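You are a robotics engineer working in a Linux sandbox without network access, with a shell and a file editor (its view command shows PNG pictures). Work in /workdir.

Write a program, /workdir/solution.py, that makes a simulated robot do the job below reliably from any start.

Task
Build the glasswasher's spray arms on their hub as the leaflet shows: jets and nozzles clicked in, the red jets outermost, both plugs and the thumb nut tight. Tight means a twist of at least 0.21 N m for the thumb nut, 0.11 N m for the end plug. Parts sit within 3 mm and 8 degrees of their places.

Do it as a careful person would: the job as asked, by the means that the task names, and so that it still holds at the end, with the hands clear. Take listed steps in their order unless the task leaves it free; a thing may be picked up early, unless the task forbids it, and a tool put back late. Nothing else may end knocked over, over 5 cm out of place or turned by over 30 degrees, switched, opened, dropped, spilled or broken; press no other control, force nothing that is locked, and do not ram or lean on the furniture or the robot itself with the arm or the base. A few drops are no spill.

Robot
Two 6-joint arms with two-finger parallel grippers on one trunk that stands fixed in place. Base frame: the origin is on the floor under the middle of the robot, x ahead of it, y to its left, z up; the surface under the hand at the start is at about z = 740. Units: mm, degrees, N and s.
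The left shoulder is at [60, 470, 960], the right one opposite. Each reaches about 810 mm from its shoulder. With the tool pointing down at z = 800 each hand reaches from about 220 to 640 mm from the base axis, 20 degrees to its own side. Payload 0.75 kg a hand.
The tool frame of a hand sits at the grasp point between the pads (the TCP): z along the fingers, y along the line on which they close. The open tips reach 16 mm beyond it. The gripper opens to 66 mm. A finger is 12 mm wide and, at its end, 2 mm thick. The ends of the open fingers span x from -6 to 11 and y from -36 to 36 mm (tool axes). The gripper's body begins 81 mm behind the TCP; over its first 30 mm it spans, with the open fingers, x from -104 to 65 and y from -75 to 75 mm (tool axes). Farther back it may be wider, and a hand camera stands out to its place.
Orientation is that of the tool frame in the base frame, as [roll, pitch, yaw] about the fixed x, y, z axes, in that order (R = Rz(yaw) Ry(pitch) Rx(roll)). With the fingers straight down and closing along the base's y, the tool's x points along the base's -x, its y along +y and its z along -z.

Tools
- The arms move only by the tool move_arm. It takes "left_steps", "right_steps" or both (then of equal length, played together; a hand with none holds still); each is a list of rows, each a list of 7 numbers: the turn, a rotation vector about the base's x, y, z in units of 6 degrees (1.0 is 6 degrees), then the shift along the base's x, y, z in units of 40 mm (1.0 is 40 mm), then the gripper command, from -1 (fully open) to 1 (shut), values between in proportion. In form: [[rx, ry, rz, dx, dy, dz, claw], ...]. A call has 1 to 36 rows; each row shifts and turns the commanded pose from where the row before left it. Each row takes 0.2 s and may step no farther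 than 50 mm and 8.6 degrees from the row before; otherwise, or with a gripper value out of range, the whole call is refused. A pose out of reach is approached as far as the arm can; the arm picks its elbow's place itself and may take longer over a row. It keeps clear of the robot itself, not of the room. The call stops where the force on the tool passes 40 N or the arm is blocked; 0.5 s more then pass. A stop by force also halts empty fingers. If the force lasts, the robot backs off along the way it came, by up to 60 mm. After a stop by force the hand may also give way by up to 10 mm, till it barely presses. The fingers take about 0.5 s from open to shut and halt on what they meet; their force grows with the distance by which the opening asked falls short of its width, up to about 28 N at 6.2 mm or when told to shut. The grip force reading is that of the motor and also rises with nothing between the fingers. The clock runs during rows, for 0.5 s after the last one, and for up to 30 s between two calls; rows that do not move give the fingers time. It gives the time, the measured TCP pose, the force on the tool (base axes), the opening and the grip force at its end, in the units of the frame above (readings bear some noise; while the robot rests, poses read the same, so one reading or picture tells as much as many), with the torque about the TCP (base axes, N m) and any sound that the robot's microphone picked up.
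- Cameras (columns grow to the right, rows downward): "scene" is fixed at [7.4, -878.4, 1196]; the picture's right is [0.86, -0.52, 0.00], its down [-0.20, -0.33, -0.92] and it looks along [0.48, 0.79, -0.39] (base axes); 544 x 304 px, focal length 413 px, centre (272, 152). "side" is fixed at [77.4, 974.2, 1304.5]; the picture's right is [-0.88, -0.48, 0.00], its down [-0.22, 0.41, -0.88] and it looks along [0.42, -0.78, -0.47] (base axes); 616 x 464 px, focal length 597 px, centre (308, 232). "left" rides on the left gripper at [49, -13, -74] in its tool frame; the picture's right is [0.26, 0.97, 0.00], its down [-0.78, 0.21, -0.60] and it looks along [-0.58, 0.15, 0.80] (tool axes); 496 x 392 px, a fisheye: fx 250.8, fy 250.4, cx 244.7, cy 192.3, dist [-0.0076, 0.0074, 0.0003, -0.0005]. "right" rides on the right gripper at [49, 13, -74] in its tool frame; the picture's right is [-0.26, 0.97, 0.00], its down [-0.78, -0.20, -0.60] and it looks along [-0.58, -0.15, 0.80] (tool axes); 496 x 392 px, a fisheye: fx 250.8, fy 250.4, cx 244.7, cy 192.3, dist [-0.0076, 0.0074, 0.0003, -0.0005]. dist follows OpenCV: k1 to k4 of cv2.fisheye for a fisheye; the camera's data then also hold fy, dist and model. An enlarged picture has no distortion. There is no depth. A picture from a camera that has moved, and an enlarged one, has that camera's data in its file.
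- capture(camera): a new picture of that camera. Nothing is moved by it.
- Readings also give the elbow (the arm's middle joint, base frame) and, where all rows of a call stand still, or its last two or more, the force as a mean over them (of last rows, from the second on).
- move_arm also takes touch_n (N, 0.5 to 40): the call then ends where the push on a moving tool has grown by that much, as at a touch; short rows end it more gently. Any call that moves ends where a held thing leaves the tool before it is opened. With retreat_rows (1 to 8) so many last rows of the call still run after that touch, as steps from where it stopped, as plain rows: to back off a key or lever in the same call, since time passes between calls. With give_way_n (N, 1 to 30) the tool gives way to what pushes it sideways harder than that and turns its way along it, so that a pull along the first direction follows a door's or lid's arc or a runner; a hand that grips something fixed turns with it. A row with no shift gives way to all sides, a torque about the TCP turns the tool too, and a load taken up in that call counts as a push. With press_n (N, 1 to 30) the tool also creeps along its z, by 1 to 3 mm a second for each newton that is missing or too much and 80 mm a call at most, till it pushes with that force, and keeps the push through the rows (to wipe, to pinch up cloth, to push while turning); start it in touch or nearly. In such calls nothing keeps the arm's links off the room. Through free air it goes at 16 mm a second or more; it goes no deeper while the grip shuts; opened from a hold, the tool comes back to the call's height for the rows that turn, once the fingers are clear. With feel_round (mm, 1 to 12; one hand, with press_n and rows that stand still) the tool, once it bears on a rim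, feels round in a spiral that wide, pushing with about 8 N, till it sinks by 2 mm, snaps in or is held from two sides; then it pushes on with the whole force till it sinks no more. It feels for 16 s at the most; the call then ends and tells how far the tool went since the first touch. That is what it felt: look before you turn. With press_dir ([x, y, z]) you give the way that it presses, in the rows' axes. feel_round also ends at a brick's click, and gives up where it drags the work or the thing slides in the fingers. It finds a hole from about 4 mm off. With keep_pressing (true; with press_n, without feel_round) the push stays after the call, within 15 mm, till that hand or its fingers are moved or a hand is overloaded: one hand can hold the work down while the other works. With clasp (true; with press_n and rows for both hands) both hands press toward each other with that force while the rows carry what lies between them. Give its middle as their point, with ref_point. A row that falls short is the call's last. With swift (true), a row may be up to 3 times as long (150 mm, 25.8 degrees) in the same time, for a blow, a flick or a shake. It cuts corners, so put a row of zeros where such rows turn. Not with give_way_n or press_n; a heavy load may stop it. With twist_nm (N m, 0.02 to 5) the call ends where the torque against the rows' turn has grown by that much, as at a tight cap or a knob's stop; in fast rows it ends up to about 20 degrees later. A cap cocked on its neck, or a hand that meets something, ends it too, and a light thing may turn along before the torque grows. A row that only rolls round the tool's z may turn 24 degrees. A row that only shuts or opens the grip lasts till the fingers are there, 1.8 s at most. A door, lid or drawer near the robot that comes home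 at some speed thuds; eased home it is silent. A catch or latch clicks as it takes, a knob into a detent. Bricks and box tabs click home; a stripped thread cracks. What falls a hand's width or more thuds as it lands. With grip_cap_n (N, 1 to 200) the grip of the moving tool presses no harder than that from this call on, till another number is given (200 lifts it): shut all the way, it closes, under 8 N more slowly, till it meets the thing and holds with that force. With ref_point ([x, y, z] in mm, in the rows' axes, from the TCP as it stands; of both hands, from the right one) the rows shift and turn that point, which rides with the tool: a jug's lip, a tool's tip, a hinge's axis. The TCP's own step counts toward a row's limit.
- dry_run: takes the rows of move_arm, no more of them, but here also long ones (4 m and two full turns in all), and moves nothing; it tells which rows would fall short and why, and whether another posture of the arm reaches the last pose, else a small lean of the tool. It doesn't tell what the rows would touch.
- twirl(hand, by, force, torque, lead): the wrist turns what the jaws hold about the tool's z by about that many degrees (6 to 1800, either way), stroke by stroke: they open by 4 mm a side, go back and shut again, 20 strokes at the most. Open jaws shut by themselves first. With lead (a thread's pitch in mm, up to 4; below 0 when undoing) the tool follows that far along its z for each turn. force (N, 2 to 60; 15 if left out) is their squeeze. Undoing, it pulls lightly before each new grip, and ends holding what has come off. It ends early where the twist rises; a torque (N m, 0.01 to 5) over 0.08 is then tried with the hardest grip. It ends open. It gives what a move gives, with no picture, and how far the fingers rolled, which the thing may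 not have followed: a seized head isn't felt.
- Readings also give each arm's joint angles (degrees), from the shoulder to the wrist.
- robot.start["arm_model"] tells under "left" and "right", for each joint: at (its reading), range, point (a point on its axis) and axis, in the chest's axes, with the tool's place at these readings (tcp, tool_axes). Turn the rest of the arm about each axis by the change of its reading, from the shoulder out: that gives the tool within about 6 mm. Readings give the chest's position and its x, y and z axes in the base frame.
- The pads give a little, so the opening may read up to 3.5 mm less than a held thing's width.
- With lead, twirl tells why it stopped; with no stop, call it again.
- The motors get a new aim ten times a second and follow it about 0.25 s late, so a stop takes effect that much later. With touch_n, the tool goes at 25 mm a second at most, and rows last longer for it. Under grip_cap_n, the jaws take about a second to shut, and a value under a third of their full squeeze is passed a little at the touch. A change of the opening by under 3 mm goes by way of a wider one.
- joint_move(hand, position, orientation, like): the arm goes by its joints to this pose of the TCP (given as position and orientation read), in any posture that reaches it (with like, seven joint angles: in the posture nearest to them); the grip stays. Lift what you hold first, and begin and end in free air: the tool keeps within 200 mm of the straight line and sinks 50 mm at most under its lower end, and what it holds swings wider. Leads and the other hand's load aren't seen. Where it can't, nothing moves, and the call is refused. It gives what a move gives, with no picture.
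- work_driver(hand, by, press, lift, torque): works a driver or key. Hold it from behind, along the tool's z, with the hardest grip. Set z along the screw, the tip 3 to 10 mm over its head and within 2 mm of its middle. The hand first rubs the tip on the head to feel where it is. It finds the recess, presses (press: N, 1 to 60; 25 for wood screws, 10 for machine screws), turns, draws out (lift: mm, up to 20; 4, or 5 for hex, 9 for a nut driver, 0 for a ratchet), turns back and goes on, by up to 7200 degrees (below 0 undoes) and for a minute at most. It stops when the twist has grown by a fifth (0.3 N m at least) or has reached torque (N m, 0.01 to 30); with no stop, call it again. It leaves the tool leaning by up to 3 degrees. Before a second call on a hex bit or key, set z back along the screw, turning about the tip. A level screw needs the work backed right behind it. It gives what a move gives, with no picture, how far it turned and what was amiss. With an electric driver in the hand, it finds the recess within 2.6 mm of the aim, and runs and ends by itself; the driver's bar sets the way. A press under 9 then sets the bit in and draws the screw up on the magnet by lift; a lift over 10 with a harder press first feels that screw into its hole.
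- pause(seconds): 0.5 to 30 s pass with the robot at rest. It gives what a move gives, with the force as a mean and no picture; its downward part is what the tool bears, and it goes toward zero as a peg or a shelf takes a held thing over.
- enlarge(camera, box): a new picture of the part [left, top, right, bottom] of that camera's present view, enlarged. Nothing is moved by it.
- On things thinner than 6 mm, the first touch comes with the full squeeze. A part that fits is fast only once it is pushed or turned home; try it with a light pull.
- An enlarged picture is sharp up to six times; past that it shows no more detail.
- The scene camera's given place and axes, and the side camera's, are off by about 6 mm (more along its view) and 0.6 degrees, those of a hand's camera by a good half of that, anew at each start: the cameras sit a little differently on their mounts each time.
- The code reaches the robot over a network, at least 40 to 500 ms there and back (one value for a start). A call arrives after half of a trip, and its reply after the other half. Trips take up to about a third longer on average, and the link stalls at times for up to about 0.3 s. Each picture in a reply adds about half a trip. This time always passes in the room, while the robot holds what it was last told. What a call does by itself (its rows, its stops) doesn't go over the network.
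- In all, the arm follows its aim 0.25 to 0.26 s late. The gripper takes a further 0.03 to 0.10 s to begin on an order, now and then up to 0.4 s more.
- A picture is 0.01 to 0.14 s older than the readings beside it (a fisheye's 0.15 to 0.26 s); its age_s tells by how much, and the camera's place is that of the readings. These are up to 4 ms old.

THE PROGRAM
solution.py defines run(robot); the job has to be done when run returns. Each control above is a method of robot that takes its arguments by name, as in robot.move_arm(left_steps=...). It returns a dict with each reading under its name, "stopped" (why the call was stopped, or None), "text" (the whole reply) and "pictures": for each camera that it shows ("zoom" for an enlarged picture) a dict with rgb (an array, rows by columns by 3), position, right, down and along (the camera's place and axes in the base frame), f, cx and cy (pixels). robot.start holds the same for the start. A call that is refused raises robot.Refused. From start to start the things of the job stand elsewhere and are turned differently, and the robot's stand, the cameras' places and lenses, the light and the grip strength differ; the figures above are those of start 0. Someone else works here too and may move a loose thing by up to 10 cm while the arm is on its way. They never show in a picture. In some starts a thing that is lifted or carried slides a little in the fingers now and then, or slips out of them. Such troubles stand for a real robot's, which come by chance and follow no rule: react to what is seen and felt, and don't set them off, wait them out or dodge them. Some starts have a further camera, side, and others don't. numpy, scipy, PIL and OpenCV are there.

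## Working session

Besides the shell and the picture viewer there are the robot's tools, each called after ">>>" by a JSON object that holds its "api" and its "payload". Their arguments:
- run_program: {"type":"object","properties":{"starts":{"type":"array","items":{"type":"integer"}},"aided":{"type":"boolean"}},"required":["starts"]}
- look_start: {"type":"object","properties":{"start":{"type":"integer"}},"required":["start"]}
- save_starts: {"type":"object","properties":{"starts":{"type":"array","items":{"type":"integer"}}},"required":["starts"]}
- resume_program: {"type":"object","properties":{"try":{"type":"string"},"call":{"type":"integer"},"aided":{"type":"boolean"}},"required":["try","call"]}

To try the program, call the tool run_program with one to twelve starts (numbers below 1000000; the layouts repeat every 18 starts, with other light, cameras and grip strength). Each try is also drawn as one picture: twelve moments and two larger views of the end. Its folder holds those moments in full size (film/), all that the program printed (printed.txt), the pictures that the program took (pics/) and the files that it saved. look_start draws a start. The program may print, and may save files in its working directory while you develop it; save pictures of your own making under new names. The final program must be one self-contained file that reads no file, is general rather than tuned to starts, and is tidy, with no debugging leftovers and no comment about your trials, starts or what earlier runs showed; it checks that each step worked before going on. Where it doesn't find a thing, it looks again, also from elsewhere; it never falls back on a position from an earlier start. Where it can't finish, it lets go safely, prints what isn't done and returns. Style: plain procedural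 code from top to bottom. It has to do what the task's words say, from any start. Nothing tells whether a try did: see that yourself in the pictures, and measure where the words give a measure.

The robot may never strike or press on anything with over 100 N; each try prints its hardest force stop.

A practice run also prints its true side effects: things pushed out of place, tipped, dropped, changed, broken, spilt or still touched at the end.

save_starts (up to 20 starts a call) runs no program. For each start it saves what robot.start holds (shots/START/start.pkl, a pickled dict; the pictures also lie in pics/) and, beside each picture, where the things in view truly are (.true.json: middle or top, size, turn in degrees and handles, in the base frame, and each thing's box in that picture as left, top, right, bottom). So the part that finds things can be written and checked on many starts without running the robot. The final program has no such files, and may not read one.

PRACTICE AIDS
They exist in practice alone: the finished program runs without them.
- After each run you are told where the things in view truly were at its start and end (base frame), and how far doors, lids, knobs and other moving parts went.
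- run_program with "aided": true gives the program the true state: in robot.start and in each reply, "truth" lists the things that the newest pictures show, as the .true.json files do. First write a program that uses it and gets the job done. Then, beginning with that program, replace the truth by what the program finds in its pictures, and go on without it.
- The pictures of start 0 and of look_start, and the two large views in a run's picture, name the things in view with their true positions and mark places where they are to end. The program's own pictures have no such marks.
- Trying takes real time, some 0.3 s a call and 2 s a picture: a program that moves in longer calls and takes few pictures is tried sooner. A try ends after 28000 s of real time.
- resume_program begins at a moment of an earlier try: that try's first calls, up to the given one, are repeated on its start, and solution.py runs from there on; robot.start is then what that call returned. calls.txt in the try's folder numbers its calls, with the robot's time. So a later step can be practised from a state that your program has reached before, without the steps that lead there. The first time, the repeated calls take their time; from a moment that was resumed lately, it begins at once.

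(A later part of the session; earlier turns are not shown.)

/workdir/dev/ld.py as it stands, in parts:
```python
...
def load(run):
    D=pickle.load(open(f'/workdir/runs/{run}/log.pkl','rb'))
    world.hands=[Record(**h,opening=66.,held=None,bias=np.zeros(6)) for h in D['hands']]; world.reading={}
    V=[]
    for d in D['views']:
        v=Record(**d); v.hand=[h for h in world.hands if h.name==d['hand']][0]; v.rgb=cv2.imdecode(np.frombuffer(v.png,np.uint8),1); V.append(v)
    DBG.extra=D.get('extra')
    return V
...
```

>>> {"api": "run_program", "payload": {"starts": [2,6,9]}}

```text
start 2: the program ran to its end; ended at 434 s after 335 calls; force stops 0; side effects: none; picture: runs/024_start2/film.png
truly, at the start (base frame, mm): spray arm hub middle [557.0, -203.0, 816.0], turned 8.0 degrees; scrap screen middle [555.0, -520.0, 757.0], turned -90.0 degrees; bearing ring middle [465.0, 20.0, 746.0], turned -133.0 degrees; wash arm middle [490.0, 115.0, 759.0], turned 0.0 degrees; spacer sleeve middle [574.0, 253.0, 761.0], turned 111.0 degrees; rinse arm middle [490.0, 190.0, 756.0], turned -90.0 degrees; thrust washer middle [392.0, 352.0, 744.0], turned 5.0 degrees; thumb nut middle [358.0, -336.0, 750.0], turned 18.0 degrees; wash jet middle [663.0, -351.0, 751.0], turned -156.0 degrees; wash jet middle [316.0, -114.0, 751.0], turned -143.0 degrees; wash jet middle [287.0, -400.0, 751.0], turned 2.0 degrees; wash jet middle [362.0, -667.0, 751.0], turned -152.0 degrees; drive jet middle [643.0, -402.0, 751.0], turned -15.0 degrees; drive jet middle [549.0, -334.0, 751.0], turned 127.0 degrees; end plug middle [316.0, -648.0, 756.0], turned 168.0 degrees; end plug middle [495.0, -404.0, 760.0], turned -77.0 degrees
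truly, at the end (base frame, mm): spray arm hub middle [557.0, -203.0, 816.0], turned 8.0 degrees; scrap screen middle [555.0, -520.0, 757.0], turned -90.0 degrees; bearing ring middle [465.0, 20.0, 746.0], turned -133.0 degrees; wash arm middle [490.0, 115.0, 759.0], turned 0.0 degrees; spacer sleeve middle [574.0, 253.0, 761.0], turned 111.0 degrees; rinse arm middle [490.0, 190.0, 756.0], turned -90.0 degrees; thrust washer middle [392.0, 352.0, 744.0], turned 5.0 degrees; thumb nut middle [358.0, -336.0, 750.0], turned 18.0 degrees; wash jet middle [663.0, -351.0, 751.0], turned -156.0 degrees; wash jet middle [316.0, -114.0, 751.0], turned -143.0 degrees; wash jet middle [287.0, -400.0, 751.0], turned 2.0 degrees; wash jet middle [362.0, -667.0, 751.0], turned -152.0 degrees; drive jet middle [643.0, -402.0, 751.0], turned -15.0 degrees; drive jet middle [549.0, -334.0, 751.0], turned 127.0 degrees; end plug middle [316.0, -648.0, 756.0], turned 168.0 degrees; end plug middle [495.0, -404.0, 760.0], turned -77.0 degrees

start 6: the program ran to its end; ended at 399 s after 337 calls; force stops 0; side effects: none; picture: runs/024_start6/film.png
truly, at the start (base frame, mm): spray arm hub middle [565.0, 150.0, 816.0], turned -23.0 degrees; scrap screen middle [605.0, -270.0, 757.0], turned -90.0 degrees; bearing ring middle [544.0, 511.0, 754.0], turned 7.0 degrees; wash arm middle [540.0, 365.0, 759.0], turned 0.0 degrees; spacer sleeve middle [583.0, 602.0, 753.0], turned -107.0 degrees; rinse arm middle [540.0, 440.0, 756.0], turned -90.0 degrees; thrust washer middle [432.0, 496.0, 752.0], turned -47.0 degrees; thumb nut middle [670.0, -79.0, 750.0], turned 98.0 degrees; wash jet middle [515.0, 6.0, 751.0], turned -133.0 degrees; wash jet middle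 [365.0, -241.0, 753.0], turned 75.0 degrees; wash jet middle [412.0, -60.0, 751.0], turned 59.0 degrees; wash jet middle [451.0, -72.0, 751.0], turned 75.0 degrees; drive jet middle [338.0, -285.0, 751.0], turned -31.0 degrees; drive jet middle [341.0, 14.0, 751.0], turned 146.0 degrees; end plug middle [383.0, -410.0, 756.0], turned 83.0 degrees; end plug middle [741.0, -213.0, 756.0], turned -145.0 degrees
truly, at the end (base frame, mm): spray arm hub middle [565.0, 150.0, 816.0], turned -23.0 degrees; scrap screen middle [605.0, -270.0, 757.0], turned -90.0 degrees; bearing ring middle [544.0, 511.0, 754.0], turned 7.0 degrees; wash arm middle [540.0, 365.0, 759.0], turned 0.0 degrees; spacer sleeve middle [583.0, 602.0, 753.0], turned -107.0 degrees; rinse arm middle [540.0, 440.0, 756.0], turned -90.0 degrees; thrust washer middle [432.0, 496.0, 752.0], turned -47.0 degrees; thumb nut middle [670.0, -79.0, 750.0], turned 98.0 degrees; wash jet middle [515.0, 6.0, 751.0], turned -133.0 degrees; wash jet middle [365.0, -241.0, 753.0], turned 75.0 degrees; wash jet middle [412.0, -60.0, 751.0], turned 59.0 degrees; wash jet middle [451.0, -72.0, 751.0], turned 75.0 degrees; drive jet middle [338.0, -285.0, 751.0], turned -31.0 degrees; drive jet middle [341.0, 14.0, 751.0], turned 146.0 degrees; end plug middle [383.0, -410.0, 756.0], turned 83.0 degrees; end plug middle [741.0, -213.0, 756.0], turned -145.0 degrees

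start 9: the program ran to its end; ended at 404 s after 347 calls; force stops 0; side effects: none; picture: runs/024_start9/film.png
truly, at the start (base frame, mm): spray arm hub middle [579.0, 80.0, 816.0], turned -2.0 degrees; scrap screen middle [554.0, -293.0, 757.0], turned -53.0 degrees; bearing ring middle [645.0, 510.0, 755.0], turned 25.0 degrees; wash arm middle [476.0, 335.0, 759.0], turned -5.0 degrees; spacer sleeve middle [613.0, 224.0, 753.0], turned -47.0 degrees; rinse arm middle [412.0, 208.0, 748.0], turned -82.0 degrees; thrust washer middle [514.0, 482.0, 752.0], turned 123.0 degrees; thumb nut middle [509.0, -101.0, 750.0], turned -180.0 degrees; wash jet middle [318.0, -30.0, 751.0], turned -129.0 degrees; wash jet middle [549.0, -462.0, 751.0], turned -3.0 degrees; wash jet middle [681.0, -245.0, 751.0], turned 70.0 degrees; wash jet middle [486.0, -446.0, 751.0], turned 82.0 degrees; drive jet middle [430.0, -423.0, 751.0], turned 21.0 degrees; drive jet middle [603.0, -95.0, 751.0], turned 30.0 degrees; end plug middle [436.0, 58.0, 756.0], turned 48.0 degrees; end plug middle [329.0, -122.0, 756.0], turned 7.0 degrees
truly, at the end (base frame, mm): spray arm hub middle [579.0, 80.0, 816.0], turned -2.0 degrees; scrap screen middle [554.0, -293.0, 757.0], turned -53.0 degrees; bearing ring middle [645.0, 510.0, 755.0], turned 25.0 degrees; wash arm middle [476.0, 335.0, 759.0], turned -5.0 degrees; spacer sleeve middle [613.0, 224.0, 753.0], turned -47.0 degrees; rinse arm middle [412.0, 208.0, 748.0], turned -82.0 degrees; thrust washer middle [514.0, 482.0, 752.0], turned 123.0 degrees; thumb nut middle [509.0, -101.0, 750.0], turned -180.0 degrees; wash jet middle [318.0, -30.0, 751.0], turned -129.0 degrees; wash jet middle [549.0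, -462.0, 751.0], turned -3.0 degrees; wash jet middle [681.0, -245.0, 751.0], turned 70.0 degrees; wash jet middle [486.0, -446.0, 751.0], turned 82.0 degrees; drive jet middle [430.0, -423.0, 751.0], turned 21.0 degrees; drive jet middle [603.0, -95.0, 751.0], turned 30.0 degrees; end plug middle [436.0, 58.0, 756.0], turned 48.0 degrees; end plug middle [329.0, -122.0, 756.0], turned 7.0 degrees
```

```bash
cd /workdir && cat > dev/t_v.py <<'E'
import pickle,glob,sys,numpy as np
np.set_printoptions(precision=2,suppress=True,linewidth=200)
R=sum([pickle.load(open(f,'rb')) for f in glob.glob(f'runs/{sys.argv[1]}_start*/R.pkl')],[])
for v in sorted({r[0] for r in R}):
    E=np.array([r[1] for r in R if r[0]==v]); L=np.hypot(E[...,0],E[...,1])
    print(v,len(E),'t',np.mean([r[3] for r in R if r[0]==v]).round(1),'lat rms by step',np.sqrt((L**2).mean(0)),'rad,tan,z (last4)',np.sqrt((E[:,-4:]**2).mean((0,1))),'max',L[:,-4:].max().round(2))
E
python3 dev/t_v.py 024
```

```text
0 18 t 4.2 lat rms by step [0.66 0.66 0.66 0.66 0.66 0.66 0.66 1.04] rad,tan,z (last4) [0.63 0.45 0.88] max 1.88
1 18 t 7.5 lat rms by step [1.62 1.15 0.92 0.9  1.06 0.89 1.06 1.01] rad,tan,z (last4) [0.71 0.72 0.98] max 3.07
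2 18 t 7.6 lat rms by step [1.41 1.19 0.98 1.16 1.18 1.21 1.08 0.87] rad,tan,z (last4) [0.81 0.74 1.23] max 2.64
3 18 t 7.9 lat rms by step [1.41 1.26 1.47 1.37 1.23 1.28 1.23 1.09] rad,tan,z (last4) [0.97 0.72 1.03] max 2.31
4 18 t 8.7 lat rms by step [1.63 1.54 2.16 1.89 2.15 1.46 1.22 1.35] rad,tan,z (last4) [1.17 1.07 1.38] max 4.76
5 18 t 10.5 lat rms by step [1.71 1.48 1.4  1.02 1.17 1.06 1.02 1.21] rad,tan,z (last4) [0.89 0.67 1.2 ] max 2.76
```

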